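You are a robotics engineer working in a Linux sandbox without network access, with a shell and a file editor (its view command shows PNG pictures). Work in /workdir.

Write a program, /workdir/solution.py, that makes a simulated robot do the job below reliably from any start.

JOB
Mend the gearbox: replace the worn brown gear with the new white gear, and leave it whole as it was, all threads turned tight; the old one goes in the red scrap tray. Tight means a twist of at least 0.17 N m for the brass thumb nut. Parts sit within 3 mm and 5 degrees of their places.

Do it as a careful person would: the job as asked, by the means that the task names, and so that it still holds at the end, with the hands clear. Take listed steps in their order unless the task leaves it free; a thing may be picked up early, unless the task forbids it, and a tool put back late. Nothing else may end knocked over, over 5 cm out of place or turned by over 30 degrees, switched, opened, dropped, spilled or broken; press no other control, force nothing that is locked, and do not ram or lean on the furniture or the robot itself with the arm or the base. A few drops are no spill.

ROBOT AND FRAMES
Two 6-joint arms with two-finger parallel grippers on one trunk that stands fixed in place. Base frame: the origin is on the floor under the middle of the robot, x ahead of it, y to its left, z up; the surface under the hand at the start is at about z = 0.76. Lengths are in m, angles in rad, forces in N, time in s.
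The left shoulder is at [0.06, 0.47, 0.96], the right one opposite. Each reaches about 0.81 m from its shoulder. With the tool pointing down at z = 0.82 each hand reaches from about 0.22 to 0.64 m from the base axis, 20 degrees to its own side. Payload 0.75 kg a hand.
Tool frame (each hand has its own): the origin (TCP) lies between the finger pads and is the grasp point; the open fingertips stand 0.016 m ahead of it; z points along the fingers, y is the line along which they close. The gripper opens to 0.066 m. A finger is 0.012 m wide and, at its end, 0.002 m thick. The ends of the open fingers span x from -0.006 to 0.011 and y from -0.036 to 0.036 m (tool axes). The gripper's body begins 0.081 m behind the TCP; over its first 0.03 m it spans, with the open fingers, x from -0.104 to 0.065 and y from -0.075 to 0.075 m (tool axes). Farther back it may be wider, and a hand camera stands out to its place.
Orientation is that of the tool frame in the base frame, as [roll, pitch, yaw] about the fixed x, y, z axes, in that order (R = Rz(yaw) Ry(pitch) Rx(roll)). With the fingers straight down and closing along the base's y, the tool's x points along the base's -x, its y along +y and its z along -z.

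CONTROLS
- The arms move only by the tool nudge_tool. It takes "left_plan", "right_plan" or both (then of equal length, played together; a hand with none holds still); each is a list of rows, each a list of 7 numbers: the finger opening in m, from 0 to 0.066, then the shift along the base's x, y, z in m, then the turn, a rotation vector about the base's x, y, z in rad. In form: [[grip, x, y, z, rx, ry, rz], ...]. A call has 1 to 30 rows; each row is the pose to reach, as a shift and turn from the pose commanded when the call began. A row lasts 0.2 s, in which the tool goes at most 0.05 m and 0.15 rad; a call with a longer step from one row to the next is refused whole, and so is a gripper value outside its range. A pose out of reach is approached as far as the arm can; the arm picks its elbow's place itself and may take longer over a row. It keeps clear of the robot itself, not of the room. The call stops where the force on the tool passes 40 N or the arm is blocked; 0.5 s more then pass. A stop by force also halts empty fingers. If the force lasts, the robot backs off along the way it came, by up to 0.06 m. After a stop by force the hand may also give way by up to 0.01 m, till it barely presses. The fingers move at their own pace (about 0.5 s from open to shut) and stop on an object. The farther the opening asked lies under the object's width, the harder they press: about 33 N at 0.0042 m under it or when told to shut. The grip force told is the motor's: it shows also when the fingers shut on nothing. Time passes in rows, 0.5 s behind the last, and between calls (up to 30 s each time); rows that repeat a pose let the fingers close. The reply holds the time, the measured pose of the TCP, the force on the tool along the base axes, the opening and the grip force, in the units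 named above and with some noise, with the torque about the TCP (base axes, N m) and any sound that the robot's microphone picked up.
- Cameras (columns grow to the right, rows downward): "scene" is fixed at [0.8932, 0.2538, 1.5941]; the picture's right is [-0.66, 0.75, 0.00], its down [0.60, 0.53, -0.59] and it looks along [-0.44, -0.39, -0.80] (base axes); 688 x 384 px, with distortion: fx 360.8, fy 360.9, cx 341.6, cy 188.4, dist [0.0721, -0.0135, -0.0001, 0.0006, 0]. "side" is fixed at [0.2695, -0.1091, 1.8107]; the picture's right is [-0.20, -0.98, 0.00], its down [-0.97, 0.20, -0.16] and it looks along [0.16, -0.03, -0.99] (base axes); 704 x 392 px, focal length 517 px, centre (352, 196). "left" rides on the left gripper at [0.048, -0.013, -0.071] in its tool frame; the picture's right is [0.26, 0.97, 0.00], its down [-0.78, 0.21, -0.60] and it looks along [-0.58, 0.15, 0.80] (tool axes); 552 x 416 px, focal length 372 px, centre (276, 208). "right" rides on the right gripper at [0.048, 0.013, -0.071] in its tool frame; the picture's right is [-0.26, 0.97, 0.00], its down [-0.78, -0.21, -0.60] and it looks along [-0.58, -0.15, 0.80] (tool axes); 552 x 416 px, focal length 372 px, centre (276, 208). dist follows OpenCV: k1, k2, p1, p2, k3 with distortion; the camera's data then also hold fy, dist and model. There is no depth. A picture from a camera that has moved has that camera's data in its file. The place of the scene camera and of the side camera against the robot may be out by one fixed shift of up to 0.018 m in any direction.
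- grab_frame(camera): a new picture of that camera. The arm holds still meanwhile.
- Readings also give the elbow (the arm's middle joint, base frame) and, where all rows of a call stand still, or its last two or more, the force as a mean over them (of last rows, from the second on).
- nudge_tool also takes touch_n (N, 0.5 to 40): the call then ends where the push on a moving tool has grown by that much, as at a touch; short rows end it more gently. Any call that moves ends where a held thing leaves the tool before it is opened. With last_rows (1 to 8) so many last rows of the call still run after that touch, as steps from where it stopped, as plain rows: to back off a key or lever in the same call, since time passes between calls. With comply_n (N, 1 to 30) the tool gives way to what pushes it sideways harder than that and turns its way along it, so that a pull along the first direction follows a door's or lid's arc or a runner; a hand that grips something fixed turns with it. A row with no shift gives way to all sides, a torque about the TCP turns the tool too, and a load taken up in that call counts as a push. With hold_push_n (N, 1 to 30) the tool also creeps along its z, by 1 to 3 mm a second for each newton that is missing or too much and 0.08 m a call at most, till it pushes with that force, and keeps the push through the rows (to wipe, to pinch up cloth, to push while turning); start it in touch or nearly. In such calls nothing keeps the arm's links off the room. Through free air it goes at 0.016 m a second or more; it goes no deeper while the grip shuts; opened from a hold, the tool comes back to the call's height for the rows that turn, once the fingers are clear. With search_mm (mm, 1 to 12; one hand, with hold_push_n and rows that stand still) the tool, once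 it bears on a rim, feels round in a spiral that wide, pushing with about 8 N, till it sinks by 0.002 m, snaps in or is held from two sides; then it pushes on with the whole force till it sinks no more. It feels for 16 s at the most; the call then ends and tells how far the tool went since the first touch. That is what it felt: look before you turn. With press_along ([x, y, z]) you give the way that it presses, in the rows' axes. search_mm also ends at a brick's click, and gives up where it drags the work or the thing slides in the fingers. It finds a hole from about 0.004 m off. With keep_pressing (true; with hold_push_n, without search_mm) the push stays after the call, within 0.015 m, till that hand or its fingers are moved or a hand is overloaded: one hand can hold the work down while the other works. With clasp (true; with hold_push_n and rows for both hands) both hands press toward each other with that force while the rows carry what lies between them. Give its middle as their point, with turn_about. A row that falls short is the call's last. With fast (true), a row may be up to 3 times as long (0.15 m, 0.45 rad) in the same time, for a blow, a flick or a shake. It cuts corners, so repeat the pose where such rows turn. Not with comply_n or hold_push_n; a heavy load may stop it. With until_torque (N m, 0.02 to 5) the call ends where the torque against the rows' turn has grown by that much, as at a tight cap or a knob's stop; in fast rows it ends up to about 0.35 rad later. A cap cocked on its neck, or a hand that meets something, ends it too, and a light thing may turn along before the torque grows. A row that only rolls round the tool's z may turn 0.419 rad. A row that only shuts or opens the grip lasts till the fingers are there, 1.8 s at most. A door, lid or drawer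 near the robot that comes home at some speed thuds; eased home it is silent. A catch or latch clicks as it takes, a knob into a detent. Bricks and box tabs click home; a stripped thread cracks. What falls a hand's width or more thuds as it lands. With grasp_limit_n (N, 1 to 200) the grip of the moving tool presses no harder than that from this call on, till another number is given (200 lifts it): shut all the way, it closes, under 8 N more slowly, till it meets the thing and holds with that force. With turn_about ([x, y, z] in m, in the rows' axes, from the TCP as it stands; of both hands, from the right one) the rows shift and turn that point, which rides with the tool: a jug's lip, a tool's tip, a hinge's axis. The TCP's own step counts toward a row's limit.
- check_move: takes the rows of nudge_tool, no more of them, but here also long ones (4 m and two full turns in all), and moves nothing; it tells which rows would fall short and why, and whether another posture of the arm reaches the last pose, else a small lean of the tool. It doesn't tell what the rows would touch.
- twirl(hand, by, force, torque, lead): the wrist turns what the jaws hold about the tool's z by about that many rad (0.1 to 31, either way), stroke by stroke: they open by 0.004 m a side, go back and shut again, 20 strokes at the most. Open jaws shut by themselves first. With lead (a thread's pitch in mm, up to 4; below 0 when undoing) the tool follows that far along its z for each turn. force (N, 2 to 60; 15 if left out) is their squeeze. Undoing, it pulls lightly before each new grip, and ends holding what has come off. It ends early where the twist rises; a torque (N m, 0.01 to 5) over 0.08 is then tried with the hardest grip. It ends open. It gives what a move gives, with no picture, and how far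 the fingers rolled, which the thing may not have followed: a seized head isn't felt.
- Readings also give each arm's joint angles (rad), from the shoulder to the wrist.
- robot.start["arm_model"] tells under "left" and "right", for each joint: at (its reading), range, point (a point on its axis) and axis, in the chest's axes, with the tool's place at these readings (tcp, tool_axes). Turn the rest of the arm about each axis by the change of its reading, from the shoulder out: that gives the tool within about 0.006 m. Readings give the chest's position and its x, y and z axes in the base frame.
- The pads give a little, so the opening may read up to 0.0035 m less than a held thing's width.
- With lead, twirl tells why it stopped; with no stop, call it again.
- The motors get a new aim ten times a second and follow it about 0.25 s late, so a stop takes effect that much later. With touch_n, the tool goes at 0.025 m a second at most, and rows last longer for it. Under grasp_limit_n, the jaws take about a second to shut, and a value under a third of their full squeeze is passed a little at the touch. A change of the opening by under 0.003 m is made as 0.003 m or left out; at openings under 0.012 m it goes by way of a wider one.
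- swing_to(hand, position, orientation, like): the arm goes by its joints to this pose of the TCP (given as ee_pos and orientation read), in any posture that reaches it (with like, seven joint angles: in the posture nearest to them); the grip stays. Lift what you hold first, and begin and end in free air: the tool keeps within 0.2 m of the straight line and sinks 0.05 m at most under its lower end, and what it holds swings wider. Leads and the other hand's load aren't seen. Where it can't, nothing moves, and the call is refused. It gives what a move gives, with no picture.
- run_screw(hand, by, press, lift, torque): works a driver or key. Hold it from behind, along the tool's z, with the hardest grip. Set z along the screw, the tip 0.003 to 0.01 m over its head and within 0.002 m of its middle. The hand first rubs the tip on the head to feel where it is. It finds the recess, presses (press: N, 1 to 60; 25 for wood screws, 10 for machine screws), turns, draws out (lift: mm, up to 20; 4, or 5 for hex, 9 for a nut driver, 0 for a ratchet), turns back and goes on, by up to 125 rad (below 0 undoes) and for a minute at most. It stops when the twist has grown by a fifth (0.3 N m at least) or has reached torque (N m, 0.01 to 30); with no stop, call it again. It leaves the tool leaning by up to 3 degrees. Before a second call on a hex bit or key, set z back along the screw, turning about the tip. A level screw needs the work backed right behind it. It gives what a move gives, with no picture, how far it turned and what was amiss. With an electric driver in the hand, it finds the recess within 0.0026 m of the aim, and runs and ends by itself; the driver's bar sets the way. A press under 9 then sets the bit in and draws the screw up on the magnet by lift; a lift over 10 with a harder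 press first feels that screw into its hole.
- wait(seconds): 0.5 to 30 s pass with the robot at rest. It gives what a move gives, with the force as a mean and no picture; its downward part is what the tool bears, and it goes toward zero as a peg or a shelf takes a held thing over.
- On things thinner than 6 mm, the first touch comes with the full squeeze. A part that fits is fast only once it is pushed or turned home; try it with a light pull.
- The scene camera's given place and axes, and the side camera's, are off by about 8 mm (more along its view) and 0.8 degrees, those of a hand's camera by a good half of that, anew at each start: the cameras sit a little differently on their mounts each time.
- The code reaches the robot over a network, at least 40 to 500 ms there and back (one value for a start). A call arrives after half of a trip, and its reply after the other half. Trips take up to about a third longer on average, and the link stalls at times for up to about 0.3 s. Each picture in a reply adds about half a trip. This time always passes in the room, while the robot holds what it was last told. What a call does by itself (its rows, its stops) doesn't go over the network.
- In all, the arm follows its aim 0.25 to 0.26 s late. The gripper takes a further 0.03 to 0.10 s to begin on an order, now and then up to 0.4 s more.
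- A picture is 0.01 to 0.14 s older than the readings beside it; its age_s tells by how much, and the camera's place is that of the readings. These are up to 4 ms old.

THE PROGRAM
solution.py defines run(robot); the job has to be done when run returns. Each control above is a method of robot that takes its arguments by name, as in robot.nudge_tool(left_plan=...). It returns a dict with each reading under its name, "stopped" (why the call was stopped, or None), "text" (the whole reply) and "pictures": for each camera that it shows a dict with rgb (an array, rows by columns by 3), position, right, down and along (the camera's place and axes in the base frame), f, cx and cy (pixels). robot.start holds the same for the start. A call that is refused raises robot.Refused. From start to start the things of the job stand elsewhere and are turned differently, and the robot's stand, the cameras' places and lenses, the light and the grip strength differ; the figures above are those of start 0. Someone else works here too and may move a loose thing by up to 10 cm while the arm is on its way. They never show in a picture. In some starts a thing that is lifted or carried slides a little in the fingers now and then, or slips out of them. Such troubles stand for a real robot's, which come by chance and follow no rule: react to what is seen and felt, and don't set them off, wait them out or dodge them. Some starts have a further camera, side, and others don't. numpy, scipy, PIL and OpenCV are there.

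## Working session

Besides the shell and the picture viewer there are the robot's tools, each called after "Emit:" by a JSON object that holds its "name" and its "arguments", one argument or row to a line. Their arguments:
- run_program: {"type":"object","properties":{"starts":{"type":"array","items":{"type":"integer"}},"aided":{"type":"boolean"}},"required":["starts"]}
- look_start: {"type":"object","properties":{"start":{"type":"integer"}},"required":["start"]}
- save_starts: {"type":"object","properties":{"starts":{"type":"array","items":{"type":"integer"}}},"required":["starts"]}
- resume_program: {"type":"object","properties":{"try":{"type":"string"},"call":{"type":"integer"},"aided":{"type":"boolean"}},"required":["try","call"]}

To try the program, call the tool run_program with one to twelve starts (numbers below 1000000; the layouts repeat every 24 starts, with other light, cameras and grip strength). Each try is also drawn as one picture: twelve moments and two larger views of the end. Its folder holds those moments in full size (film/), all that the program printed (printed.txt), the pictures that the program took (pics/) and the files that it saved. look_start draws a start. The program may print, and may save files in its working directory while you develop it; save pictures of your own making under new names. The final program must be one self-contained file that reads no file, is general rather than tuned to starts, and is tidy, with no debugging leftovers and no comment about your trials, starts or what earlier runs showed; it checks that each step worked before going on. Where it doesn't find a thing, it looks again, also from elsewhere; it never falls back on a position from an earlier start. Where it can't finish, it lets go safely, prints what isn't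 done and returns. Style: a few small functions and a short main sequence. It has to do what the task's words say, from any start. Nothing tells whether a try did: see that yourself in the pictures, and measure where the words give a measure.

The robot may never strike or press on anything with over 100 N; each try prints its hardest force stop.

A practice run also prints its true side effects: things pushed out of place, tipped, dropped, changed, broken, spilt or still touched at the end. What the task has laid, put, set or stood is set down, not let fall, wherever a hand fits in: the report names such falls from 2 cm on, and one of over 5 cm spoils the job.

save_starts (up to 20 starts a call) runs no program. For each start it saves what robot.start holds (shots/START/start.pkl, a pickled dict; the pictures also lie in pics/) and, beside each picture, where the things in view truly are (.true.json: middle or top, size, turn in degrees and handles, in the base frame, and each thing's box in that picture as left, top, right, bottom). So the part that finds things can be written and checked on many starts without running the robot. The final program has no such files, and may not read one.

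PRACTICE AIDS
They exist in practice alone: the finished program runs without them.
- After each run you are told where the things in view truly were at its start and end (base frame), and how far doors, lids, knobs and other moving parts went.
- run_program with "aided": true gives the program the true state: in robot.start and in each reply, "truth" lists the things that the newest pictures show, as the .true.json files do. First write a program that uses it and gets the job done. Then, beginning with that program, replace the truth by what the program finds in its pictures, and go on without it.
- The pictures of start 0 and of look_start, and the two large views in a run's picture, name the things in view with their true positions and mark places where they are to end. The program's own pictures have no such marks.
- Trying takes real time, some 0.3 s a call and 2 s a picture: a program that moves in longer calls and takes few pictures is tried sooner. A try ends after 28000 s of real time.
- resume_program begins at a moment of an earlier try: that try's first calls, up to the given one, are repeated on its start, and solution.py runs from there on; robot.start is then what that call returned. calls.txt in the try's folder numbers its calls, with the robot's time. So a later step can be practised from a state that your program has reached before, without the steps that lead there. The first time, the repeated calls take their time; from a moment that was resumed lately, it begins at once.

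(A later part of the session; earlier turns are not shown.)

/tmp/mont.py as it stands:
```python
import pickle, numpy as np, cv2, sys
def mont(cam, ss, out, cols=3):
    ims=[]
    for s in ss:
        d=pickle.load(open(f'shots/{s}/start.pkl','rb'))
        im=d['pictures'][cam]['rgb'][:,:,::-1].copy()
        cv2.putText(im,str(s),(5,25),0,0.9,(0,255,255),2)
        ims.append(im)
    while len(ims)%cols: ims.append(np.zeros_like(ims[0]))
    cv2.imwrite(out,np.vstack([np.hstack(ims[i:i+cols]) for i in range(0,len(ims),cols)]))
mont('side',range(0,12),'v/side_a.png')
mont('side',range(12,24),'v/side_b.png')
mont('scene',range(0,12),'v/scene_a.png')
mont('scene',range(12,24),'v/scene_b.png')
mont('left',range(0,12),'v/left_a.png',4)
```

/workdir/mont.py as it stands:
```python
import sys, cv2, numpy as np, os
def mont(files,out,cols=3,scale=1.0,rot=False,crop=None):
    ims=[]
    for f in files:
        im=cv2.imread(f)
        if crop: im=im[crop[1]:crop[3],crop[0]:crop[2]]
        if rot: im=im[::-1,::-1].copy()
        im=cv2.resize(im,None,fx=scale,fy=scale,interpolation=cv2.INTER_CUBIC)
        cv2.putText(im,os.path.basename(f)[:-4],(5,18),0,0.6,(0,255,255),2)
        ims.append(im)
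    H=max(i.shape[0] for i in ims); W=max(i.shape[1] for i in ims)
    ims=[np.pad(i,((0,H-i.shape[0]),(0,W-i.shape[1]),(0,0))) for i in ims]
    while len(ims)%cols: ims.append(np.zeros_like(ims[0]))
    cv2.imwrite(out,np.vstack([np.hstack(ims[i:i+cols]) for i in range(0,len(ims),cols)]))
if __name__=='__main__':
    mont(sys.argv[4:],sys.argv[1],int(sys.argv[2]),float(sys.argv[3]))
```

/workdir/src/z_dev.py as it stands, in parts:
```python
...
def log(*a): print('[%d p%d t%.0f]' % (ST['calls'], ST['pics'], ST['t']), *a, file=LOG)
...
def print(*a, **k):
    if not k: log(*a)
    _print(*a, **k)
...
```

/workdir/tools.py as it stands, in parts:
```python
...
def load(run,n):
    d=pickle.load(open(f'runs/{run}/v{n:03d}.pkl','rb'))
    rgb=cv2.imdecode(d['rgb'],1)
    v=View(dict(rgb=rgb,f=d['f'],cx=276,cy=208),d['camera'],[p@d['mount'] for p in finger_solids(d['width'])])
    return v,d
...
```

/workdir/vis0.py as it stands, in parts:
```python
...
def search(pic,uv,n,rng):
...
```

```bash
cd /workdir; cat src/z_dev.py; cat build.py; cat lg.sh sb.sh; cat /tmp/ed.py; cat tools.py; ls runs | tail -15; ls runs/025* | head -40
```

```text
# ================= DEV WRAPPER =================
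import pickle, time, traceback, sys, base64
np.set_printoptions(precision=2, suppress=True, linewidth=170)
LOG = open('log.txt', 'w', buffering=1)
ST = dict(calls=0, pics=0, t=0.0, job=None, truth=None)
def log(*a): print('[%d p%d t%.0f]' % (ST['calls'], ST['pics'], ST['t']), *a, file=LOG)
_print = print
def print(*a, **k):
    if not k: log(*a)
    _print(*a, **k)
class Spy:
    def __init__(s, robot): s.robot = robot; s.start = robot.start; s.Refused = robot.Refused
    def __getattr__(s, name):
        def call(**kw):
            r = getattr(s.robot, name)(**kw); ST['calls'] += 1; ST['t'] = r.get('time', ST['t'])
            if name == 'grab_frame': ST['truth'] = r.get('truth')
            if r.get('stopped'): log('      STOP', r['stopped'][:150])
            snd = [l for l in r.get('text', '').split('\n') if 'sound' in l or 'heard' in l]
            if snd: log('      SOUND', snd, [(k, v) for k, v in r.items() if 'heard' in k or 'sound' in k])
            return r
        return call
def state(h):
    job = ST['job']; T = h.tool; inbox = job.box.pose is not None and norm(T[:2, 3] - job.box.pose[:2, 3]) < .075
    L = inv(job.box.pose) @ T if inbox else T
    return '%s %s %s z%s F%s w%.1f' % (h.side[0], 'G' if inbox else 'W', np.round(L[:3, 3] * 1000, 1), np.round(np.degrees(L[:2, 2]), 1), h.reading('force'), h.width * 1000)
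def trace(cls, name, show):
    f = getattr(cls, name)
    def g(s, *a, **k):
        r = f(s, *a, **k); m = show(s, r, *a, **k)
        if m: log(m)
        return r
    setattr(cls, name, g)
for n in ('line', 'settle'): trace(Hand, n, lambda s, r, T, *a, n=n, **k: '    %s miss %s %s' % (n, np.round(-gap(s.tool, T)[:3] * 1000, 1), state(s)))
trace(Hand, 'grip', lambda s, r, *a, **k: '    grip ' + state(s) + ' ff %.1f' % s.reading('finger_force'))
trace(Hand, 'send', lambda s, r, *a, **k: k and k != dict(grasp_limit_n=200) and '    send %s %s M%s q6 %.2f' % (k, state(s), s.reading('torque'), s.roll))
_check = Job.check_hold
def check_hold(s, h, v):
    DEPTH[0] += 1
    try: _check(s, h, v)
    finally: DEPTH[0] -= 1
    b = v.blinds; v.blinds = b[:2]; v.fit(h.part.shape, h.tool @ h.hold, HELD / 10, (2,)); v.blinds = b
Job.check_hold = check_hold
trace(Job, 'check_hold', lambda s, r, h, v: '    hold %s tilt %s' % (h.hold[:3, 3] * 1000, np.degrees(h.hold[:2, 2])))
trace(Job, 'free_spot', lambda s, r, part, *a: '  spot %s %s' % (part.name, r * 1000))
_look = Hand.look
def look(s):
    v = _look(s); ST['pics'] += 1; v.number = ST['pics']; v.marks = []
    job = ST['job']
    pickle.dump(dict(rgb=cv2.imencode('.png', v.rgb)[1], f=v.focal, camera=v.camera, tool=s.tool, mount=s.mount, width=s.width, side=s.side, truth=ST['truth'],
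                     box=job.box.pose, fitted=[p.fitted for p in job.box.parts], part=s.part and s.part.name, hold=s.hold, call=ST['calls'], reply={k: x for k, x in s.reply.items() if k not in ('pictures', 'text', 'truth')}), open('v%03d.pkl' % v.number, 'wb'))
    return v
Hand.look = look
MOVES = []
_line = Hand.line
def line(s, T, *a, **k):
    d = dict(side=s.side, q0=s.joints, f0=s.reading('force'), m0=s.reading('torque'), want=s.inverse(T), part=s.part and s.part.name, fitted=s.part and s.part.fitted, call=ST['calls'], model=s.model)
    r = _line(s, T, *a, **k); MOVES.append(dict(d, q1=s.joints, f1=s.reading('force'), m1=s.reading('torque'))); pickle.dump(MOVES, open('moves.pkl', 'wb'))
    return r
Hand.line = line
DEPTH = [0]
def shape_name(shape): return {id(globals()[k]): k for k in ('GEAR', 'COLLAR', 'NUT', 'KNOB', 'COVER')}.get(id(shape), 'box' if shape.posts else 'fingers')
def overlay(v, shape, P, share):
    if not hasattr(v, 'im'): v.im = cv2.resize(v.rgb[:, :, ::-1], None, fx=1.5, fy=1.5, interpolation=cv2.INTER_CUBIC); v.n = 0
    for u in v.edges(shape, inv(v.camera) @ P)[1]: cv2.circle(v.im, tuple((((u + .5) * 1.5 - .5) * 16).astype(int)), 12, (0, 255, 0) if share > .55 else (255, 0, 255), -1, cv2.LINE_AA, 4)
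    v.n += 1; cv2.putText(v.im, '%s %.2f' % (shape_name(shape), share), (5, 610 - 22 * v.n), 0, .7, (0, 255, 255), 2); cv2.imwrite('o%03d.jpg' % v.number, v.im)
def outer(name):
    f = getattr(View, name)
    def g(s, shape, *a, **k):
        DEPTH[0] += 1
        try: r = f(s, shape, *a, **k)
        finally: DEPTH[0] -= 1
        if not DEPTH[0]:
            overlay(s, shape, *r); log('      %s %s %.2f at %s tilt %.1f yaw %.1f' % (name, shape_name(shape), r[1], np.round(r[0][:3, 3] * 1000, 1), np.degrees(tilt(r[0])), np.degrees(heading(r[0]))))
        return r
    setattr(View, name, g)
for n in ('fit', 'match', 'track'): outer(n)
def chart_picture(job):
    c = job.chart
    with np.errstate(all='ignore'): im = np.nan_to_num(np.nanmedian(c.layers, 0)).clip(0, 255).astype(np.uint8)[:, :, ::-1].copy()
    for b in cv2.findContours(c.bare(), cv2.RETR_LIST, cv2.CHAIN_APPROX_NONE)[0]: im[b[:, 0, 1], b[:, 0, 0]] = (0, 255, 0)
    for P in [job.box.pose]: im[c.cell(apply(P, contour(PLATE, 0)[:, :3]))] = (255, 255, 0)
    for p in [p.pose[:3, 3] for p in job.box.parts if p.pose is not None and not p.fitted] + [job.tray]: cv2.circle(im, tuple(int(k) for k in c.cell(p)[::-1]), 4, (255, 0, 255), 1)
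    cv2.imwrite('chart.png', im[::-1, ::-1])
def dump(job, k):
    hs = [(h.robot, h.reply) for h in job.hands]
    def plain(o): return {a: b for a, b in o.__dict__.items() if a not in ('robot', 'reply', 'shape', 'part', 'other')}
    pickle.dump(dict(step=k, calls=ST['calls'], hands=[dict(plain(h), part=h.part and job.box.parts.index(h.part)) for h in job.hands], parts=[plain(p) for p in job.box.parts], box=job.box.pose,
                     job={a: b for a, b in job.__dict__.items() if a not in ('hands', 'box', 'chart', 'refused')}, chart=job.chart and job.chart.layers.astype(np.float16)), open('state%02d.pkl' % k, 'wb'))
def restore(robot, d):
    robot.start = dict(robot.start, arm_model={h['side']: h['model'] for h in d['hands']})
    job = Job(robot); job.hands.sort(key=lambda h: h.side != d['hands'][0]['side'])
    for p, x in zip(job.box.parts, d['parts']): p.pose, p.fitted, p.z = x['pose'], x['fitted'], x.get('z', p.z)
    for h, x in zip(job.hands, d['hands']): h.__dict__.update(x); h.part = None if x['part'] is None else job.box.parts[x['part']]
    job.box.pose = d['box']; job.__dict__.update(d['job'])
    if d['chart'] is not None: job.chart = Chart(); job.chart.layers = d['chart'].astype(np.float32)
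    ST['calls'] = d['calls']
    return job
def run(robot):
    import warnings; warnings.simplefilter('ignore'); cv2.setNumThreads(1)
    robot = Spy(robot); t0 = time.time()
    job = restore(robot, RESUME) if RESUME else Job(robot); ST['job'] = job
    try:
        for k, (step, *parts) in enumerate(steps(job)):
            if k < (RESUME['step'] if RESUME else 0): continue
            if k >= LAST: break
            dump(job, k); log('STEP', k, step.__name__, *[p.name for p in parts], 'real %.0f cpu %.0f' % (time.time() - t0, time.process_time()))
            (job.attempt if hasattr(job, 'attempt') else lambda f, *a: f(*a))(step, *parts)
            if job.chart: chart_picture(job)
            if k < 2: log('  offsets', np.degrees(job.hand.offsets), 'mount', job.hand.mount[:3, 3] * 1000, 'box', job.box.pose[:3, 3] * 1000, np.degrees(heading(job.box.pose)), 'tray', job.tray)
        print('DONE real %.0f' % (time.time() - t0))
    except Exception as e:
        log(traceback.format_exc()); print('FAILED in step', k, repr(e))
import sys,pickle,base64,zlib,glob,argparse
p=argparse.ArgumentParser(); p.add_argument('--final',action='store_true'); p.add_argument('--resume'); p.add_argument('--last',type=int,default=99); p.add_argument('--extra'); a=p.parse_args()
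src=''.join(open(f).read() for f in sorted(glob.glob('src/[a-y]_*.py')))
open('core.py','w').write(src)
if not a.final:
    src+=open('src/z_dev.py').read()+f'\nLAST={a.last}\nRESUME=None\n'
    if a.resume:
        raw=open(a.resume,'rb').read(); print('resume at call',pickle.loads(raw)['calls'])
        src+='import zlib\nRESUME=pickle.loads(zlib.decompress(base64.b64decode(%r)))\n'%base64.b64encode(zlib.compress(raw))
    if a.extra: src+=open(a.extra).read()
open('solution.py','w').write(src)
#!/bin/bash
# lg.sh run from-pattern [lines]
sed -n "/$2/,\$p" runs/$1/log.txt | grep -v "fingers 0\|^  File\|^    [a-z~^(]\|Traceback" | cut -c1-165 | head -${3:-60}
#!/bin/bash
# sb.sh run n-th-setback lines-before lines-after
n=$(grep -n "Setback:\|FAILED" runs/$1/log.txt | grep -v run_path | sed -n "${2}p" | cut -d: -f1)
sed -n "$((n-${3:-14})),$((n+${4:-0}))p" runs/$1/log.txt | grep -v "^ \|Trace" | sed 's/  */ /g; s/ tilt / t/; s/ yaw / y/' | cut -c1-150
def sub(f,a,b):
    f='/workdir/src/'+f; s=open(f).read(); assert s.count(a)==1,(f,a,s.count(a)); open(f,'w').write(s.replace(a,b))
def block(f,start,end,new):
    f='/workdir/src/'+f; s=open(f).read(); assert s.count(start)==1,(start,s.count(start)); a=s.index(start); b=s.index(end,a+1) if end else len(s)
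    open(f,'w').write(s[:a]+new+s[b:])
import pickle,cv2,numpy as np
from core import *
np.set_printoptions(precision=2,suppress=True,linewidth=170)
def load(run,n):
    d=pickle.load(open(f'runs/{run}/v{n:03d}.pkl','rb'))
    rgb=cv2.imdecode(d['rgb'],1)
    v=View(dict(rgb=rgb,f=d['f'],cx=276,cy=208),d['camera'],[p@d['mount'] for p in finger_solids(d['width'])])
    return v,d
def zoom(v,shape,P,size=60,k=6,dots=True,centre=None):
    c=v.pixel(apply(inv(v.camera)@P,np.array([centre if centre is not None else (0,0,0.01)])))[0].astype(int)
    pad=np.pad(v.rgb,((200,200),(200,200),(0,0)))
    im=pad[c[1]-size+200:c[1]+size+200,c[0]-size+200:c[0]+size+200,::-1]
    im=cv2.resize(im,None,fx=k,fy=k,interpolation=cv2.INTER_CUBIC)
    if dots:
        pts,spot,normal=v.edges(shape,inv(v.camera)@P)
        found,trust=v.nearest_edges(spot,normal,2)
        good=(abs(((found-spot)*normal).sum(1))<0.8)&(trust>0.3)
        for u,g in zip(spot,good): cv2.circle(im,tuple((((u-c+size+.5)*k-.5)*16).astype(int)),24,(0,200,0) if g else (255,0,255),-1,cv2.LINE_AA,4)
    return im
def grid(ims,cols,out='v/a.png'):
    ims=list(ims)
    while len(ims)%cols: ims.append(np.zeros_like(ims[0]))
    cv2.imwrite(out,np.vstack([np.hstack(ims[i:i+cols]) for i in range(0,len(ims),cols)]))
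024_start4
024_start6
024_start7
025_start11
025_start12
025_start13
025_start14
025_start15
025_start16
025_start17
025_start19
025_start20
025_start21
025_start22
025_start23
runs/025_start11:
calls.txt
chart.png
film
film.png
log.txt
moves.pkl
o001.jpg
o002.jpg
o003.jpg
o004.jpg
o005.jpg
o006.jpg
o007.jpg
o008.jpg
o009.jpg
o010.jpg
o018.jpg
o019.jpg
o020.jpg
o021.jpg
o022.jpg
o023.jpg
o024.jpg
o025.jpg
o026.jpg
o027.jpg
o028.jpg
o029.jpg
o030.jpg
o031.jpg
o032.jpg
o033.jpg
o034.jpg
o035.jpg
o036.jpg
o037.jpg
o038.jpg
o039.jpg
o040.jpg
```

```bash
cd /workdir; grep -n "Setback\|STEP\|FAILED\|DONE" runs/025_start19/log.txt | cut -c1-120; ./lg.sh 025_start19 "STEP 11" 110 | sed 's/  */ /g'
```

```text
1:[0 p0 t0] STEP 0 prepare real 0 cpu 0
64:[41 p20 t76] STEP 1 stage new gear real 110 cpu 13
186:[49 p24 t92] STEP 2 take_off knob real 138 cpu 18
205:[66 p30 t125] STEP 3 take_off thumb nut real 180 cpu 19
289:[151 p46 t280] STEP 4 take_off thumb nut real 411 cpu 21
384:[247 p65 t464] STEP 5 take_off cover real 695 cpu 25
404:[266 p72 t504] STEP 6 take_off collar real 749 cpu 26
424:[285 p79 t542] STEP 7 scrap worn gear real 800 cpu 27
443:[308 p88 t584] STEP 8 put_on new gear real 858 cpu 28
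480:[333 p98 t631] STEP 9 put_on collar real 920 cpu 29
519:[358 p108 t676] STEP 10 put_on cover real 978 cpu 30
547:[381 p117 t721] STEP 11 put_on thumb nut real 1035 cpu 32
642:[436 p140 t864] Setback: the thumb nut doesn't go on
718:[462 p149 t910] Setback: the thumb nut slipped out of the fingers
922:[592 p182 t1167] STEP 12 put_on thumb nut real 1827 cpu 45
1093:[726 p214 t1409] STEP 13 put_on knob real 2324 cpu 51
1139:[755 p225 t1460] STEP 14 withdraw real 2419 cpu 54
1140:[757 p225 t1467] DONE real 2430
[381 p117 t721] STEP 11 put_on thumb nut real 1035 cpu 32
[383 p118 t725] track NUT 0.89 at [341.7 227. 758.2] tilt 0.0 yaw -105.1
[384 p118 t728] settle miss [0.3 1. 0.1] l W [341.9 228. 804.5] z[0.1 0.1] F[ 1.6 -1.4 3.5] w46.1
[385 p119 t728] track NUT 0.80 at [341.6 227.4 758.1] tilt 0.1 yaw -105.1
[386 p119 t731] line miss [ 1.8 -0.3 2. ] l W [343.3 227.2 784.1] z[0.2 0. ] F[ 1.9 -1. 3.4] w46.1
[387 p119 t732] grip l W [343.1 227. 783.8] z[0.2 0. ] F[ 1.3 -0.5 5. ] w23.5 ff 33.1
[388 p120 t732] fit NUT 0.73 at [341.9 228.1 758.4] tilt 0.1 yaw -105.1
[388 p120 t732] hold [ 1.66 -0.2 25.47] tilt [-0.2 0.12]
[389 p120 t736] line miss [ 2.3 -2.1 1.9] l W [345.4 224.9 805.8] z[ 0.6 -0.5] F[-0.2 1.1 -5.8] w23.5
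[391 p121 t738] fit NUT 0.71 at [489.9 190.4 912.7] tilt 0.9 yaw -93.5
[391 p121 t738] hold [ 1.53 -0.39 25.39] tilt [-0.22 0.07]
[391 p121 t738] track box 0.80 at [484.8 151.3 842.3] tilt 0.5 yaw -90.7
[392 p121 t742] settle miss [1.1 4.1 0.3] l G [-49.7 2.4 53.2] z[0.1 0.2] F[-0.6 0.9 1.4] w23.1
[393 p122 t742] fit NUT 0.72 at [486.3 201.4 870.3] tilt 0.1 yaw -92.2
[393 p122 t742] hold [ 1.6 -0.41 25.27] tilt [-0.28 0.02]
[393 p122 t742] track box 0.95 at [485. 151.4 842.2] tilt 0.5 yaw -90.8
[394 p122 t745] settle miss [ 0.3 -1. 0.5] l G [-44.6 1.8 41.3] z[0. 0.3] F[ 0.4 -0.1 2.2] w23.1
[395 p123 t745] fit NUT 0.69 at [485.9 196.6 858.1] tilt 0.2 yaw -92.5
[395 p123 t745] hold [ 1.59 -0.37 25.33] tilt [-0.33 -0.01]
[395 p123 t745] track box 0.95 at [485.1 151.5 839.9] tilt 0.3 yaw -90.8
[396 p123 t748] settle miss [ 0.1 -0.3 -0.9] l G [-45.2 1.6 40. ] z[0.3 0.1] F[ 1.1 -1. 2.1] w23.1
[397 p124 t748] fit NUT 0.71 at [485.9 197.2 854.4] tilt 0.2 yaw -92.4
[397 p124 t748] hold [ 1.53 -0.31 25.45] tilt [-0.43 -0.04]
[397 p124 t748] track box 0.95 at [485.5 151.6 840. ] tilt 0.3 yaw -90.7
[398 p124 t751] line miss [-0.6 -0.5 4.8] l G [-45.1 0.8 35.2] z[0.3 0.4] F[ 4. -3.7 12.6] w23.1
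[399 p124 t768] send {'hold_push_n': 5, 'search_mm': 5} l G [-45.2 0.1 34.6] z[0.8 1.7] F[0.8 1.3 8. ] w23.1 M[-0.26 -0.12 0.1 ] q6 -0.00
[400 p124 t771] line miss [-0.9 -1.9 0.9] l G [-43.6 0.4 56.4] z[-0. 0.2] F[-4.3 3.3 -4.9] w23.1
[401 p125 t771] fit NUT 0.72 at [484.4 196.1 872. ] tilt 3.6 yaw -92.9
[401 p125 t771] hold [ 2.33 -0.37 24.38] tilt [-3.76 -0.02]
[401 p125 t771] track box 0.93 at [483.7 151.5 842. ] tilt 0.6 yaw -90.4
[402 p125 t774] settle miss [-1.9 0.1 -3.5] l G [-46.1 -1. 48.5] z[2. 2.7] F[ 0.2 -0.1 2.5] w23.1
[403 p126 t774] fit NUT 0.74 at [481.9 197.6 866. ] tilt 0.4 yaw -92.7
[403 p126 t774] hold [ 2.35 -0.4 24.34] tilt [-3.65 0. ]
[403 p126 t774] track box 0.78 at [483.5 151.5 843.7] tilt 0.4 yaw -90.4
[404 p126 t777] settle miss [ 0.3 1.1 -0.4] l G [-47. 1.2 39.5] z[1.9 2.9] F[ 1.8 -1.8 1.5] w23.1
[405 p127 t777] fit NUT 0.72 at [484.1 198.6 858.7] tilt 0.1 yaw -92.9
[405 p127 t777] hold [ 2.3 -0.37 24.39] tilt [-3.56 0.02]
[405 p127 t777] track box 0.88 at [484.3 151.5 839.5] tilt 0.3 yaw -90.4
[406 p127 t781] settle miss [0.6 0.8 1.2] l G [-46.7 1.4 41.2] z[1.8 3. ] F[ 1.5 -1.4 5.1] w23.1
[407 p128 t781] fit NUT 0.76 at [485.3 198.3 856.2] tilt 0.1 yaw -92.6
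[407 p128 t781] hold [ 2.24 -0.38 24.43] tilt [-3.45 0.05]
[407 p128 t781] track box 0.87 at [484.3 151.7 839.7] tilt 0.3 yaw -90.4
[408 p128 t784] settle miss [1.5 0.8 0.9] l G [-46.7 2.3 40.9] z[1.8 3.5] F[ 5. -3.5 7.1] w23.1
[409 p129 t784] fit NUT 0.74 at [486.4 198.5 856. ] tilt 0.6 yaw -92.6
[409 p129 t784] hold [ 2.17 -0.35 24.53] tilt [-3.37 0.06]
[409 p129 t784] track box 0.80 at [485. 151.7 836.8] tilt 0.3 yaw -90.3
[410 p129 t788] settle miss [ 0.1 -0.9 3.8] l G [-45. 0.9 43.9] z[2.2 3. ] F[-0.7 1.9 7.2] w23.1
[411 p130 t788] fit NUT 0.78 at [485.4 196.6 856.1] tilt 0.5 yaw -92.6
[411 p130 t788] hold [ 2.12 -0.37 24.55] tilt [-3.28 0.09]
[411 p130 t788] track box 0.87 at [484.6 151.5 837.6] tilt 0.3 yaw -90.4
[412 p130 t791] settle miss [ 1.6 -0.3 2.9] l G [-45.6 2.4 43. ] z[1.7 3.4] F[ 6.2 -4.9 11. ] w23.1
[413 p131 t791] fit NUT 0.76 at [486.7 197.2 856. ] tilt 0.6 yaw -92.6
[413 p131 t791] hold [ 2.13 -0.38 24.52] tilt [-3.23 0.12]
[413 p131 t791] track box 0.84 at [485. 151.6 835.7] tilt 0.2 yaw -90.3
[414 p131 t794] settle miss [ 0.9 -1.5 5. ] l G [-44.4 1.7 45.1] z[2. 3.3] F[ 5.1 -2.1 14.6] w23.1
[415 p132 t794] fit NUT 0.74 at [486.4 195.9 856.1] tilt 0.7 yaw -92.5
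[415 p132 t794] hold [ 2.08 -0.38 24.57] tilt [-3.15 0.15]
[415 p132 t794] track box 0.82 at [485.1 151.9 834. ] tilt 0.2 yaw -90.4
[416 p132 t798] line miss [ 4. -3.7 13.5] l G [-42.2 4.8 43.2] z[2.7 4.2] F[ 3.5 -2.4 16.1] w23.5
[417 p132 t815] send {'hold_push_n': 5, 'search_mm': 5} l G [-44.5 -1. 38.7] z[1.5 3.8] F[-2.7 8.5 8.6] w23.1 M[-0.22 -0.19 0.09] q6 -0.05
[418 p132 t817] line miss [ -8.1 -13.7 0.4] l G [-32.1 -7.2 55.1] z[1.9 2.2] F[-0.6 0.9 -5.5] w23.1
[419 p133 t817] fit NUT 0.64 at [476.6 184.4 867.1] tilt 7.3 yaw -94.0
[419 p133 t817] hold [ 2.65 -0.37 21.83] tilt [-10.11 0.15]
[419 p133 t817] track box 0.85 at [484.1 152.1 839.8] tilt 0.3 yaw -90.5
[420 p133 t821] settle miss [-1.2 2.5 -1.9] l G [-49.4 -2.1 47.6] z[5. 8.3] F[ 1.2 -1.5 4. ] w23.1
[421 p134 t821] fit NUT 0.62 at [483.1 200.8 865.5] tilt 0.5 yaw -92.7
[421 p134 t821] hold [ 2.74 -0.3 21.79] tilt [-10.22 0.15]
[421 p134 t821] track box 0.90 at [483.8 151.3 842.1] tilt 0.5 yaw -90.4
[422 p134 t824] settle miss [1.1 1.5 0.1] l G [-48.4 0.2 37.5] z[5.2 8.8] F[1.5 0.7 3.3] w23.1
[423 p135 t824] fit NUT 0.62 at [485.2 198.9 857.7] tilt 0.2 yaw -92.8
[423 p135 t824] hold [ 2.75 -0.34 21.76] tilt [-10.34 0.15]
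[423 p135 t824] track box 0.90 at [483.8 151.4 841.9] tilt 0.5 yaw -90.4
[424 p135 t828] settle miss [-0.5 -0.5 0.5] l G [-46.4 -1.4 37.9] z[5.5 8.9] F[0.5 0.7 2.3] w23.1
[425 p136 t828] fit NUT 0.61 at [483.6 196.9 857.9] tilt 0.2 yaw -92.3
[425 p136 t828] hold [ 2.79 -0.36 21.74] tilt [-10.45 0.16]
[425 p136 t828] track box 0.84 at [485.1 151.1 838.2] tilt 0.1 yaw -90.4
[426 p136 t831] settle miss [ 0.4 -1.2 2.4] l G [-45.7 -0.4 39.8] z[5.8 9.2] F[ 0.4 -0.6 6.6] w23.1
[427 p137 t831] fit NUT 0.63 at [485.9 195.8 856.1] tilt 0.3 yaw -92.9
[427 p137 t831] hold [ 2.8 -0.35 21.75] tilt [-10.56 0.17]
[427 p137 t831] track box 0.90 at [484. 151.6 842.2] tilt 0.5 yaw -90.5
[428 p137 t834] settle miss [-0.5 0.1 -2.6] l G [-47. -1.4 34.8] z[5.3 8.8] F[-1.6 0.5 2.7] w23.1
[429 p138 t834] fit NUT 0.59 at [483.8 197.7 855.1] tilt 0.4 yaw -92.4
[429 p138 t834] hold [ 2.81 -0.38 21.73] tilt [-10.7 0.17]
[429 p138 t834] track box 0.81 at [485. 151.2 838. ] tilt 0.1 yaw -90.4
[430 p138 t837] settle miss [0.6 0.8 2.5] l G [-47.8 -0.3 39.8] z[5.5 9.5] F[ 2. -1.4 6.5] w23.1
[431 p139 t837] fit NUT 0.68 at [486.1 198.1 856. ] tilt 0.2 yaw -92.6
[431 p139 t837] hold [ 2.81 -0.38 21.76] tilt [-10.86 0.17]
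[431 p139 t837] track box 0.92 at [484. 151.6 842.1] tilt 0.5 yaw -90.5
[432 p139 t841] settle miss [ 0.4 0.6 -1.8] l G [-47.6 -0.6 35.6] z[5.5 9.2] F[ 4. -1.6 5.7] w23.1
[433 p140 t841] fit NUT 0.68 at [484.7 198.3 855.8] tilt 0.3 yaw -92.5
[433 p140 t841] hold [ 2.89 -0.39 21.68] tilt [-11. 0.17]
[433 p140 t841] track box 0.78 at [485.1 151.3 838.3] tilt 0.1 yaw -90.4
[434 p140 t844] line miss [-1.2 0.2 6.6] l G [-47.2 -2.1 33.4] z[5.5 9. ] F[-0.1 0. 12.3] w23.1
[435 p140 t861] send {'hold_push_n': 5, 'search_mm': 5} l G [-47.5 -3. 32.9] z[ 7.5 11.8] F[ 14.5 -12.5 7.4] w23.1 M[0.06 0.18 0.15] q6 0.02
[436 p140 t864] line miss [ -7.4 5.5 -12.3] l G [-52.5 -8.4 39.5] z[4.4 7.3] F[-4.4 2.2 -2.5] w23.1
[436 p140 t864] Setback: the thumb nut doesn't go on
[437 p140 t866] line miss [ 1.3 0.2 -0.2] l G [-52.7 -7.1 59.3] z[4.3 7.3] F[ 0. -1.5 -5.7] w23.1
[438 p140 t869] line miss [ 1.2 -1. -0.9] l G [-51.8 -6. 95.9] z[4.3 7.2] F[ 0.5 0.1 -6.5] w23.1
[438 p140 t869] spot thumb nut [338. 226. 760.]
[440 p141 t872] fit NUT 0.77 at [341.3 225.7 808.3] tilt 2.3 yaw -104.7
[440 p141 t872] hold [ 2.91 -0.39 21.14] tilt [-11.15 0.17]
[441 p141 t876] line miss [-1.6 0.6 -1.7] l W [335.8 227.7 780.6] z[ 7.8 -7.6] F[-3.5 5.1 2.3] w23.1
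[442 p141 t878] send {'hold_push_n': 1, 'press_along': [0, 0, -1]} l W [336. 227.6 780.1] z[ 7.7 -7.5] F[-3.6 4.6 2.3] w23.1 M[ 0.05 0.12 -0.03] q6 0.10
[443 p141 t879] grip l W [335.2 226.8 779.3] z[ 7.6 -7.6] F[-3.4 4.6 2.9] w56.3 ff 0.1
[444 p141 t883] line miss [-1.2 -1.4 -0.1] l W [328.7 230.7 818.6] z[ 7.2 -7.8] F[ 4.8 -4.4 -4.1] w56.3
[445 p142 t883] track NUT 0.89 at [336.8 226.2 758.6] tilt 0.9 yaw -105.4
[447 p143 t886] track box 0.89 at [480.1 152.2 842. ] tilt 0.3 yaw -89.2
[449 p144 t888] track box 0.96 at [480.4 152. 841.9] tilt 0.2 yaw -89.3
[449 p144 t888] match NUT 0.25 at [481.2 197.2 854.4] tilt 0.0 yaw -89.3
[449 p144 t888] ON PIN thumb nut [ 0.82 1.3 12.53] 0.25
```

```bash
cd /workdir; python mont.py v/a.png 3 0.62 runs/025_start19/o124.jpg runs/025_start19/o127.jpg runs/025_start19/o129.jpg runs/025_start19/o131.jpg runs/025_start19/o132.jpg runs/025_start19/o134.jpg; python - <<'E'
from tools import *
for n in range(122,141):
    v,d=load('025_start19',n)
    r=d['reply']; print(n, r['left_joint angles'], r['left_ee_pos'], r['left_force'], r['left_elbow'])
print(d['reply'].keys())
E
```

```text
122 [0.562, 0.588, 0.0, 1.255, -0.063, 1.295, 0.01] [0.4948, 0.2107, 0.8967] [-0.6, 0.9, 1.4] [0.243, 0.3551, 1.1771]
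123 [0.571, 0.609, 0.0, 1.26, -0.065, 1.267, 0.016] [0.4944, 0.2056, 0.8846] [0.4, -0.1, 2.2] [0.2451, 0.351, 1.172]
124 [0.567, 0.611, 0.0, 1.271, -0.059, 1.255, 0.01] [0.4943, 0.2063, 0.8809] [1.1, -1.0, 2.1] [0.246, 0.351, 1.1719]
125 [0.572, 0.595, 0.0, 1.239, -0.065, 1.304, 0.009] [0.4936, 0.2049, 0.8975] [-4.3, 3.3, -4.9] [0.2431, 0.352, 1.1749]
126 [0.571, 0.548, 0.0, 1.342, -0.058, 1.192, 0.007] [0.4899, 0.2069, 0.8915] [0.2, -0.1, 2.5] [0.2341, 0.3581, 1.185]
127 [0.569, 0.56, 0.0, 1.347, -0.063, 1.173, 0.005] [0.4919, 0.2077, 0.8843] [1.8, -1.8, 1.5] [0.2368, 0.357, 1.1831]
128 [0.569, 0.565, 0.0, 1.349, -0.063, 1.166, 0.01] [0.4929, 0.2074, 0.8818] [1.5, -1.4, 5.1] [0.238, 0.3569, 1.182]
129 [0.569, 0.564, 0.0, 1.351, -0.066, 1.159, 0.012] [0.4938, 0.2076, 0.8818] [5.0, -3.5, 7.1] [0.237, 0.3571, 1.1819]
130 [0.569, 0.565, 0.0, 1.346, -0.059, 1.164, 0.009] [0.493, 0.206, 0.8818] [-0.7, 1.9, 7.2] [0.2382, 0.3559, 1.181]
131 [0.571, 0.567, 0.0, 1.342, -0.07, 1.164, 0.014] [0.4942, 0.2063, 0.8818] [6.2, -4.9, 11.0] [0.2382, 0.3559, 1.181]
132 [0.571, 0.567, 0.0, 1.344, -0.063, 1.161, 0.014] [0.4938, 0.2052, 0.8819] [5.1, -2.1, 14.6] [0.2382, 0.3559, 1.181]
133 [0.597, 0.567, 0.0, 1.316, -0.056, 1.208, 0.016] [0.4853, 0.1932, 0.8901] [-0.6, 0.9, -5.5] [0.235, 0.351, 1.1811]
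134 [0.567, 0.475, 0.0, 1.489, -0.065, 1.007, 0.007] [0.4888, 0.2099, 0.8885] [1.2, -1.5, 4.0] [0.2201, 0.368, 1.2]
135 [0.569, 0.489, 0.0, 1.494, -0.068, 0.979, 0.009] [0.4907, 0.2079, 0.8807] [1.5, 0.7, 3.3] [0.2233, 0.3659, 1.197]
136 [0.572, 0.485, 0.0, 1.501, -0.065, 0.974, 0.019] [0.4891, 0.206, 0.8808] [0.5, 0.7, 2.3] [0.2219, 0.3661, 1.198]
137 [0.572, 0.49, 0.0, 1.499, -0.065, 0.96, 0.009] [0.4912, 0.2049, 0.8791] [0.4, -0.6, 6.6] [0.2229, 0.365, 1.1969]
138 [0.572, 0.489, 0.0, 1.503, -0.066, 0.97, 0.017] [0.4893, 0.2067, 0.8781] [-1.6, 0.5, 2.7] [0.2229, 0.365, 1.1969]
139 [0.571, 0.485, 0.0, 1.508, -0.07, 0.955, 0.016] [0.4913, 0.2071, 0.879] [2.0, -1.4, 6.5] [0.2221, 0.3661, 1.1979]
140 [0.571, 0.485, 0.0, 1.508, -0.068, 0.96, 0.016] [0.4901, 0.2073, 0.8788] [4.0, -1.6, 5.7] [0.2221, 0.3661, 1.1979]
dict_keys(['stopped', 'time', 'left_ee_pos', 'left_orientation', 'left_force', 'left_torque', 'left_gripper_width', 'left_finger_force', 'left_joint angles', 'left_elbow', 'right_ee_pos', 'right_orientation', 'right_force', 'right_torque', 'right_gripper_width', 'right_finger_force', 'right_joint angles', 'right_elbow', "left joints allow a turn about the tool's z of", 'chest position', 'chest axes'])
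```

View /workdir/v/a.png

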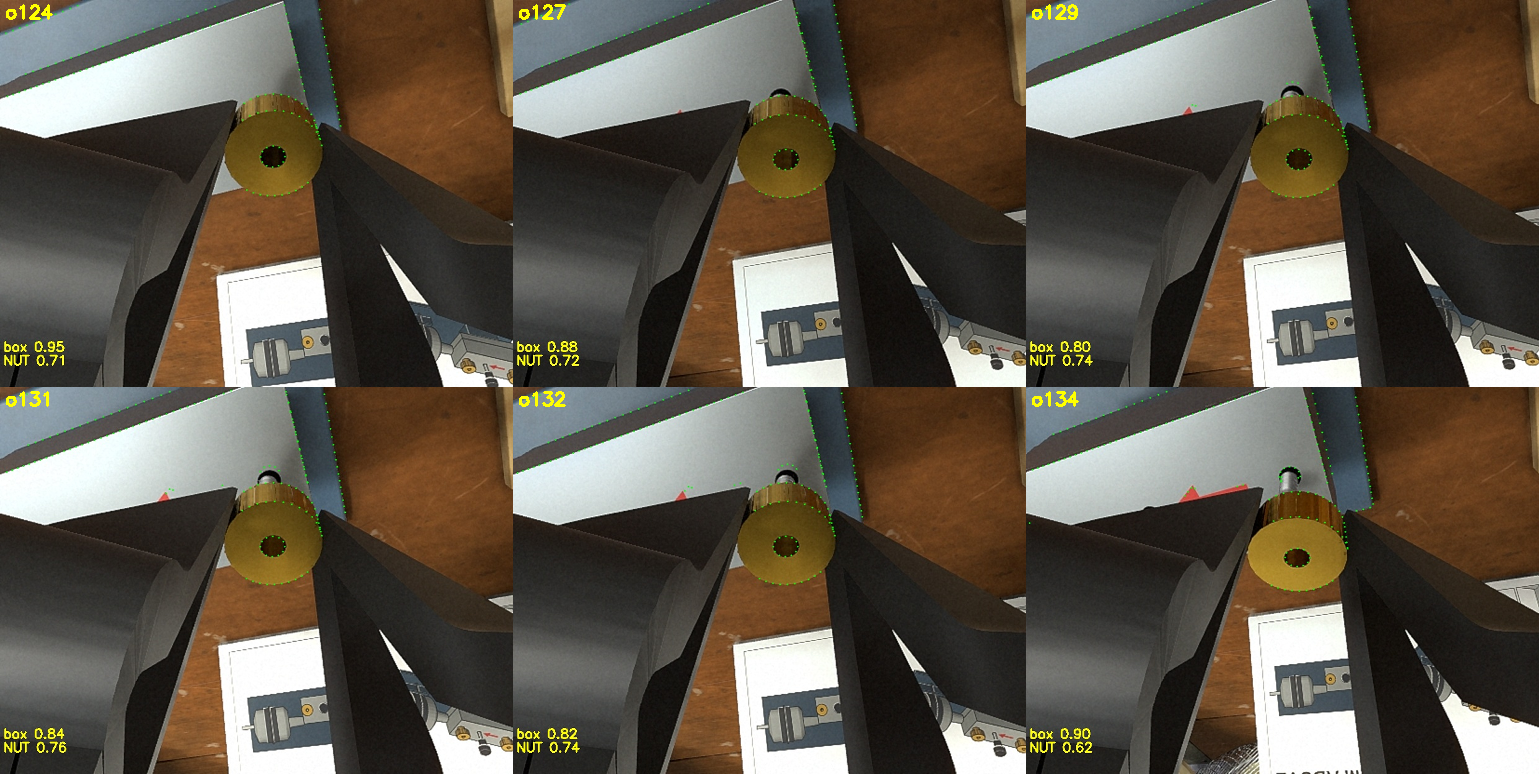

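```bash
cd /workdir; cat > /tmp/bz.py <<'E'
import re,sys,glob,numpy as np
for f in sorted(glob.glob('runs/%s_*/log.txt'%sys.argv[1])):
    step=0; Z={}
    for l in open(f):
        m=re.search(r'STEP (\d+)',l)
        if m: step=int(m[1])
        m=re.search(r'track box ([\d.]+) at \[\s*(\S+)\s+(\S+)\s+([\d.]+)',l)
        if m and float(m[1])>.47 and step>1: Z.setdefault(step,[]).append(float(m[4]))
    med=np.median(np.concatenate(list(Z.values())))
    print(f[5:16],'%.1f'%med,' '.join('%d:%+.1f/%+.1f'%(k,min(z)-med,max(z)-med) for k,z in Z.items()))
E
python /tmp/bz.py 025
```

```text
025_start11 844.0 2:-0.2/+0.0 3:+0.0/+0.3 4:-0.2/+0.4 5:-0.2/+0.2 6:-0.4/+0.0 7:-0.3/+0.4 8:-0.2/+0.2 9:-0.2/+0.0 10:-0.3/+1.4
025_start12 842.8 2:-0.5/-0.1 3:-0.5/+0.3 4:-0.6/+0.1 5:-0.3/+0.2 6:-0.6/+0.0 7:-0.6/+0.2 8:-0.3/+0.2 9:-0.4/+0.1 10:-0.5/+1.8 11:-0.4/+0.2 12:-0.7/+1.4 13:-0.9/-0.4
025_start13 845.3 2:-0.5/-0.1 3:-0.3/+4.3 4:-0.7/+0.0 5:-0.3/-0.1 6:-0.6/+1.2 7:-0.5/-0.1 8:-0.4/+0.6 9:-0.3/+0.1 10:-0.6/+2.6 11:-1.9/+1.4 12:-1.3/+1.4 13:-0.8/-0.8
025_start14 841.6 2:-0.5/-0.2 3:-0.2/+1.2 4:-0.3/+1.2 5:-0.8/+0.1 6:-0.2/+0.2 7:-0.5/+0.2 8:-0.3/-0.1 9:-0.5/+0.0 10:-0.5/+1.7 11:-0.9/+1.4 12:-1.4/+1.4 13:-0.9/-0.1
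025_start15 844.1 2:-0.3/+0.2 3:-0.2/+0.6 4:-0.5/+0.0 5:-0.2/+0.3 6:-0.1/+0.2 7:-0.1/+0.3 8:-0.2/+0.1 9:-0.4/+0.0 10:-0.2/+1.4 11:-0.7/+0.6 12:-0.6/+0.2 13:-0.8/+0.5
025_start16 842.1 2:-0.3/+0.0 3:-0.2/+0.4 4:-0.5/+0.1 5:-0.3/+0.0 6:-0.2/-0.1 7:-0.2/+0.1 8:-0.3/-0.1 9:-0.4/+0.0 10:-0.4/+2.0 11:-0.4/+0.8 12:-0.8/+1.0 13:-0.9/-0.1
025_start17 840.1 2:-0.5/+0.3 3:-0.1/+0.3 4:-0.4/+0.9 5:-0.3/+0.3 6:-0.5/+0.3 7:-0.7/+0.5 8:-0.9/+0.4 9:-0.5/+0.2 10:-0.3/+1.3 11:-0.5/+0.8 12:-0.2/+1.4 13:-1.7/-0.1
025_start19 842.4 2:-0.1/+0.2 3:-0.2/+0.4 4:-0.2/+0.4 5:-0.2/+0.1 6:-0.2/+0.5 7:+0.1/+0.6 8:-0.3/+0.2 9:-0.4/+0.2 10:+0.0/+0.3 11:-8.4/+1.3 12:-1.4/+0.3 13:-0.4/+0.2
025_start20 843.3 2:-0.2/+0.0 3:-0.3/+4.2 4:-0.6/+1.3 5:-0.3/+1.6 6:-0.1/+0.4 7:+0.0/+0.2 8:-0.1/+0.1 9:-0.2/+0.2 10:-0.6/+1.6 11:-2.7/+2.0 12:-1.4/+0.9 13:-1.8/-0.3
025_start21 842.9 2:-0.5/-0.2 3:-0.4/+0.1 4:-0.5/+0.4 5:-0.3/+0.0 6:-0.3/+0.3 7:-0.5/+0.2 8:-0.1/+0.4 9:-0.2/+0.2 10:-0.3/+1.6 11:-0.1/+1.0
025_start22 842.4 2:-0.4/+0.3 3:-0.2/+0.7 4:-0.3/+0.4 5:-0.3/+0.3 6:-0.1/+0.3 7:-0.1/+0.5 8:-0.3/+0.6 9:-0.2/+0.4 10:-0.1/+0.3 11:-1.1/+0.7 12:-0.8/+0.3 13:-0.5/+0.2
025_start23 841.9 2:-0.5/+0.3 3:-0.4/+1.9 4:-1.0/+0.6 5:-0.3/+0.8 6:-0.2/+0.4 7:+0.0/+0.4 8:-0.5/+0.2 9:-1.0/+0.0 10:-1.1/+1.4 11:-0.8/+0.5 12:-0.8/+3.2 13:-0.3/+0.4
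```

```bash
cd /workdir; sed -n '655,660p;700,735p' runs/025_start19/log.txt | sed 's/  */ /g' | cut -c1-150; grep -h "TIGHTEN" runs/025_start1[2-5]/log.txt | awk '{printf "%s/%s/%s ", $5,$6,$7} $5==2{print ""}'
```

```text
[449 p144 t888] match NUT 0.25 at [481.2 197.2 854.4] tilt 0.0 yaw -89.3
[449 p144 t888] ON PIN thumb nut [ 0.82 1.3 12.53] 0.25
[451 p145 t891] match NUT 0.90 at [336.7 225.7 758.2] tilt 0.3 yaw -0.0
[451 p145 t891] match NUT 0.91 at [336.5 225.7 758.5] tilt 0.5 yaw -0.0
[451 p145 t891] match NUT 0.67 at [347.7 150.2 735.2] tilt 6.1 yaw 0.1
[451 p145 t891] match NUT 0.38 at [438.4 221.4 754.3] tilt 2.2 yaw -0.0
[453 p146 t894] match NUT 0.22 at [367.2 266.4 764.4] tilt 3.9 yaw 0.0
[453 p146 t894] match NUT 0.16 at [399.7 141.1 766.2] tilt 2.1 yaw 0.0
[453 p146 t894] match NUT 0.09 at [360.9 132.3 755.7] tilt 1.0 yaw 0.0
[453 p146 t894] match NUT 0.00 at [308.3 176.6 758.7] tilt 0.0 yaw -0.0
[453 p146 t894] match NUT 0.14 at [357.8 290.4 757.7] tilt 3.9 yaw 0.0
[453 p146 t894] match NUT 0.14 at [347. 287.6 765.6] tilt 3.7 yaw 0.0
[453 p146 t894] match NUT 0.00 at [356. 91. 758.] tilt 0.0 yaw 0.0
[453 p146 t894] match NUT 0.22 at [401.4 202.6 769. ] tilt 1.9 yaw -0.0
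[453 p146 t894] match NUT 0.10 at [371.6 118.5 767.9] tilt 1.2 yaw -0.0
[455 p147 t897] track NUT 0.88 at [337. 225.5 758.1] tilt 0.8 yaw 0.0
[456 p147 t900] settle miss [1.8 0.7 1.7] l W [338.8 226.3 805.9] z[ 0.4 -0.2] F[-0.3 0.6 3.1] w46.1
[457 p148 t900] track NUT 0.85 at [337.5 225.7 757.8] tilt 0.1 yaw 0.0
[458 p148 t903] line miss [ 0.6 0.6 -0.5] l W [338.1 226.3 781.3] z[-0.1 0.2] F[ 0.7 -0.5 1.4] w46.1
[459 p148 t904] grip l W [337.5 226.4 781.1] z[-0.2 0.2] F[0.9 1.5 3.1] w24.0 ff 32.5
[460 p149 t904] fit NUT 0.71 at [337.2 226.4 757.8] tilt 0.1 yaw 0.0
[460 p149 t904] hold [ 0.12 -0.16 23.36] tilt [0.23 0.02]
[461 p149 t907] line miss [ 0.7 -1. 0.1] l W [338.2 225.5 801.3] z[ 0. -0.] F[-1.2 1.3 -6.5] w24.0
[462 p149 t910] STOP stopped in row 6 (left hand): the held thing left the tool; the commanded pose is now the measured one
[462 p149 t910] Setback: the thumb nut slipped out of the fingers
[463 p149 t911] grip l W [378.6 214.4 942.6] z[ 0.8 -0.6] F[-1.6 2. -0.8] w56.3 ff 0.0
[464 p149 t913] grip l W [379.3 213.8 942.6] z[ 1.1 -0.8] F[ 3.2 -3.1 1.3] w66.0 ff 0.2
[465 p149 t916] line miss [ 1.8 -1.8 1. ] l W [381.1 212.1 983.5] z[ 1.2 -1. ] F[ 0. -0.8 -6.2] w66.0
[467 p150 t918] track box 0.91 at [480.1 151.8 841.6] tilt 0.2 yaw -89.3
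[469 p151 t920] track box 0.93 at [480.3 152. 842.1] tilt 0.3 yaw -89.3
[469 p151 t920] match NUT 0.23 at [480.7 197.1 854. ] tilt 0.0 yaw -89.3
[469 p151 t920] ON PIN thumb nut [ 0.85 0.94 11.91] 0.23
[471 p152 t923] match NUT 0.90 at [348.1 235.6 758. ] tilt 0.3 yaw -0.0
[471 p152 t923] match NUT 0.91 at [348. 235.6 758.1] tilt 0.2 yaw -0.0
[471 p152 t923] match NUT 0.41 at [482.5 47.6 759.9] tilt 2.1 yaw -0.0
[471 p152 t923] match NUT 0.42 at [473.4 31.7 769.9] tilt 1.2 yaw 0.0
[471 p152 t923] match NUT 0.33 at [525.2 217.4 763. ] tilt 1.7 yaw -0.0
[471 p152 t923] match NUT 0.31 at [455.8 242.4 766.5] tilt 2.6 yaw 0.0
[471 p152 t923] match NUT 0.33 at [463.4 241. 756.6] tilt 2.6 yaw 0.0
[471 p152 t923] match NUT 0.36 at [525.2 217.4 762.9] tilt 1.8 yaw 0.0
[471 p152 t923] match NUT 0.33 at [528.7 217.1 759.5] tilt 1.1 yaw -0.0
[471 p152 t923] match NUT 0.36 at [467.8 167.6 758. ] tilt 2.2 yaw -0.0
0/False/2.60 0/False/2.60 0/False/2.59 0/False/2.59 0/True/1.41 1/True/0.22 2/True/0.15 
0/False/2.60 0/False/2.60 0/False/2.59 0/False/2.59 0/True/0.81 1/True/0.10 2/False/0.28 
0/False/2.58 0/False/2.59 0/False/2.59 0/False/2.58 0/False/2.59 0/False/2.59 0/True/1.18 1/True/0.20 2/True/0.11 
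0/False/2.60 0/False/2.59 0/False/2.60 0/False/2.59 0/True/1.19 1/True/0.27 2/True/0.15 
0/False/2.59 0/False/2.59 0/False/2.59 0/False/2.58 0/False/2.59 0/False/2.59 0/True/1.23 1/True/0.21 2/True/0.07 
0/False/2.60 0/False/2.60 0/True/0.95 1/True/0.04 2/False/0.29 
0/False/2.59 0/False/2.59 0/False/2.58 0/False/2.59 0/True/1.02 1/True/0.07 2/False/0.29 
0/False/2.58 0/False/2.59 0/True/0.93 1/True/0.03 2/False/0.30 
```

```bash
cd /workdir; grep -l "left the tool" runs/*/log.txt runs/*/printed.txt runs/*/calls.txt 2>/dev/null; for r in runs/02[2-5]_*; do echo -n "$(basename $r):$(grep -c STEP $r/log.txt) "; done; echo; cat /tmp/th.py; python /tmp/th.py 025 2>&1 | cut -c1-260
```

```text
runs/019_start1/log.txt
runs/019_start2/log.txt
runs/020_start18/log.txt
runs/022_start18/log.txt
runs/022_start2/log.txt
runs/023_start4/log.txt
runs/023_start5/log.txt
runs/025_start15/log.txt
runs/025_start19/log.txt
runs/010_start2/printed.txt
022_start0:10 022_start1:11 022_start18:14 022_start2:14 023_start10:15 023_start3:14 023_start4:15 023_start5:15 023_start6:15 023_start7:15 023_start8:14 023_start9:13 024_start4:3 024_start6:3 024_start7:3 025_start11:11 025_start12:15 025_start13:15 025_start14:15 025_start15:15 025_start16:15 025_start17:15 025_start19:15 025_start20:15 025_start21:12 025_start22:15 025_start23:15 
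import re,glob
for run in sorted(glob.glob('runs/02[35]_*')):
    L=open(run+'/log.txt').read().split('\n'); out=''; step=None; holds=[]
    for l in L:
        m=re.search(r'STEP (\d+) (\w+) ?([a-z ]*?) real',l)
        if m:
            step=int(m[1]); prev=None
            if 8<=step<=13: out+=' | %s:'%m[3][:3]
        m=re.search(r'hold \[(.*?)\] tilt \[(.*?)\]',l)
        if m:
            h=[float(x) for x in (m[1]+' '+m[2]).split()]
            if prev and (abs(h[2]-prev[2])>2 or abs(h[0]-prev[0])>2.5 or abs(h[3]-prev[3])>4): out+=' slide%d(%.0f,%.0f,%.0f°)'%(step,h[0]-prev[0],h[2]-prev[2],h[3]-prev[3])
            prev=h
        if ' grip ' in l: prev=None
        if 'search_mm' in l: out+='S'
        if 'Setback:' in l and l.startswith('['): out+='!'
    print(run[5:8]+run[14:],out)
02310  slide1(2,4,0°) | new: | col: slide9(-3,1,-3°) | cov:S | thu: | thu:S | kno:
0233  | new: | col: | cov: | thu:! | thu: | kno:!
0234  slide5(-0,3,1°) | new: | col: | cov:!!! | thu:SS | thu:S | kno:
0235  | new: | col: | cov:SSSS!!SSSS! slide10(3,-3,-0°)S | thu:S! | thu: | kno:
0236  | new: | col: | cov:S | thu:S | thu: | kno:S
0237  slide5(0,3,0°) | new: | col: | cov: | thu: | thu: | kno:
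0238 ! slide6(4,2,-0°) | new: | col: | cov: slide10(2,3,-4°) | thu:S | thu:S | kno:!
0239 ! | new:! | col: | cov: | thu:S | thu:!
02511  | new: | col: slide9(-3,0,0°) | cov:!
02512  | new: | col: | cov:! | thu:S | thu: | kno:
02513  | new: | col: | cov:! | thu:SS | thu: | kno:
02514  | new: | col:! | cov:! | thu:S | thu: | kno:
02515  | new:! | col:S | cov: | thu: | thu: | kno:
02516  | new: | col: slide9(-3,1,-0°) | cov:! | thu: | thu: | kno:
02517  | new: | col: | cov: | thu: | thu: | kno:
02519  slide5(0,3,1°) | new: | col: | cov: slide10(1,4,-0°) | thu:SS slide11(1,-3,-7°)S!!S | thu:S | kno:
02520  | new: | col: | cov:! | thu:S | thu: | kno:
02521  | new:S | col: | cov: | thu: slide11(3,5,-3°)SSS!
02522  | new: | col: | cov: | thu: | thu: | kno:
02523  | new: | col:S | cov:! | thu: | thu: | kno:
```

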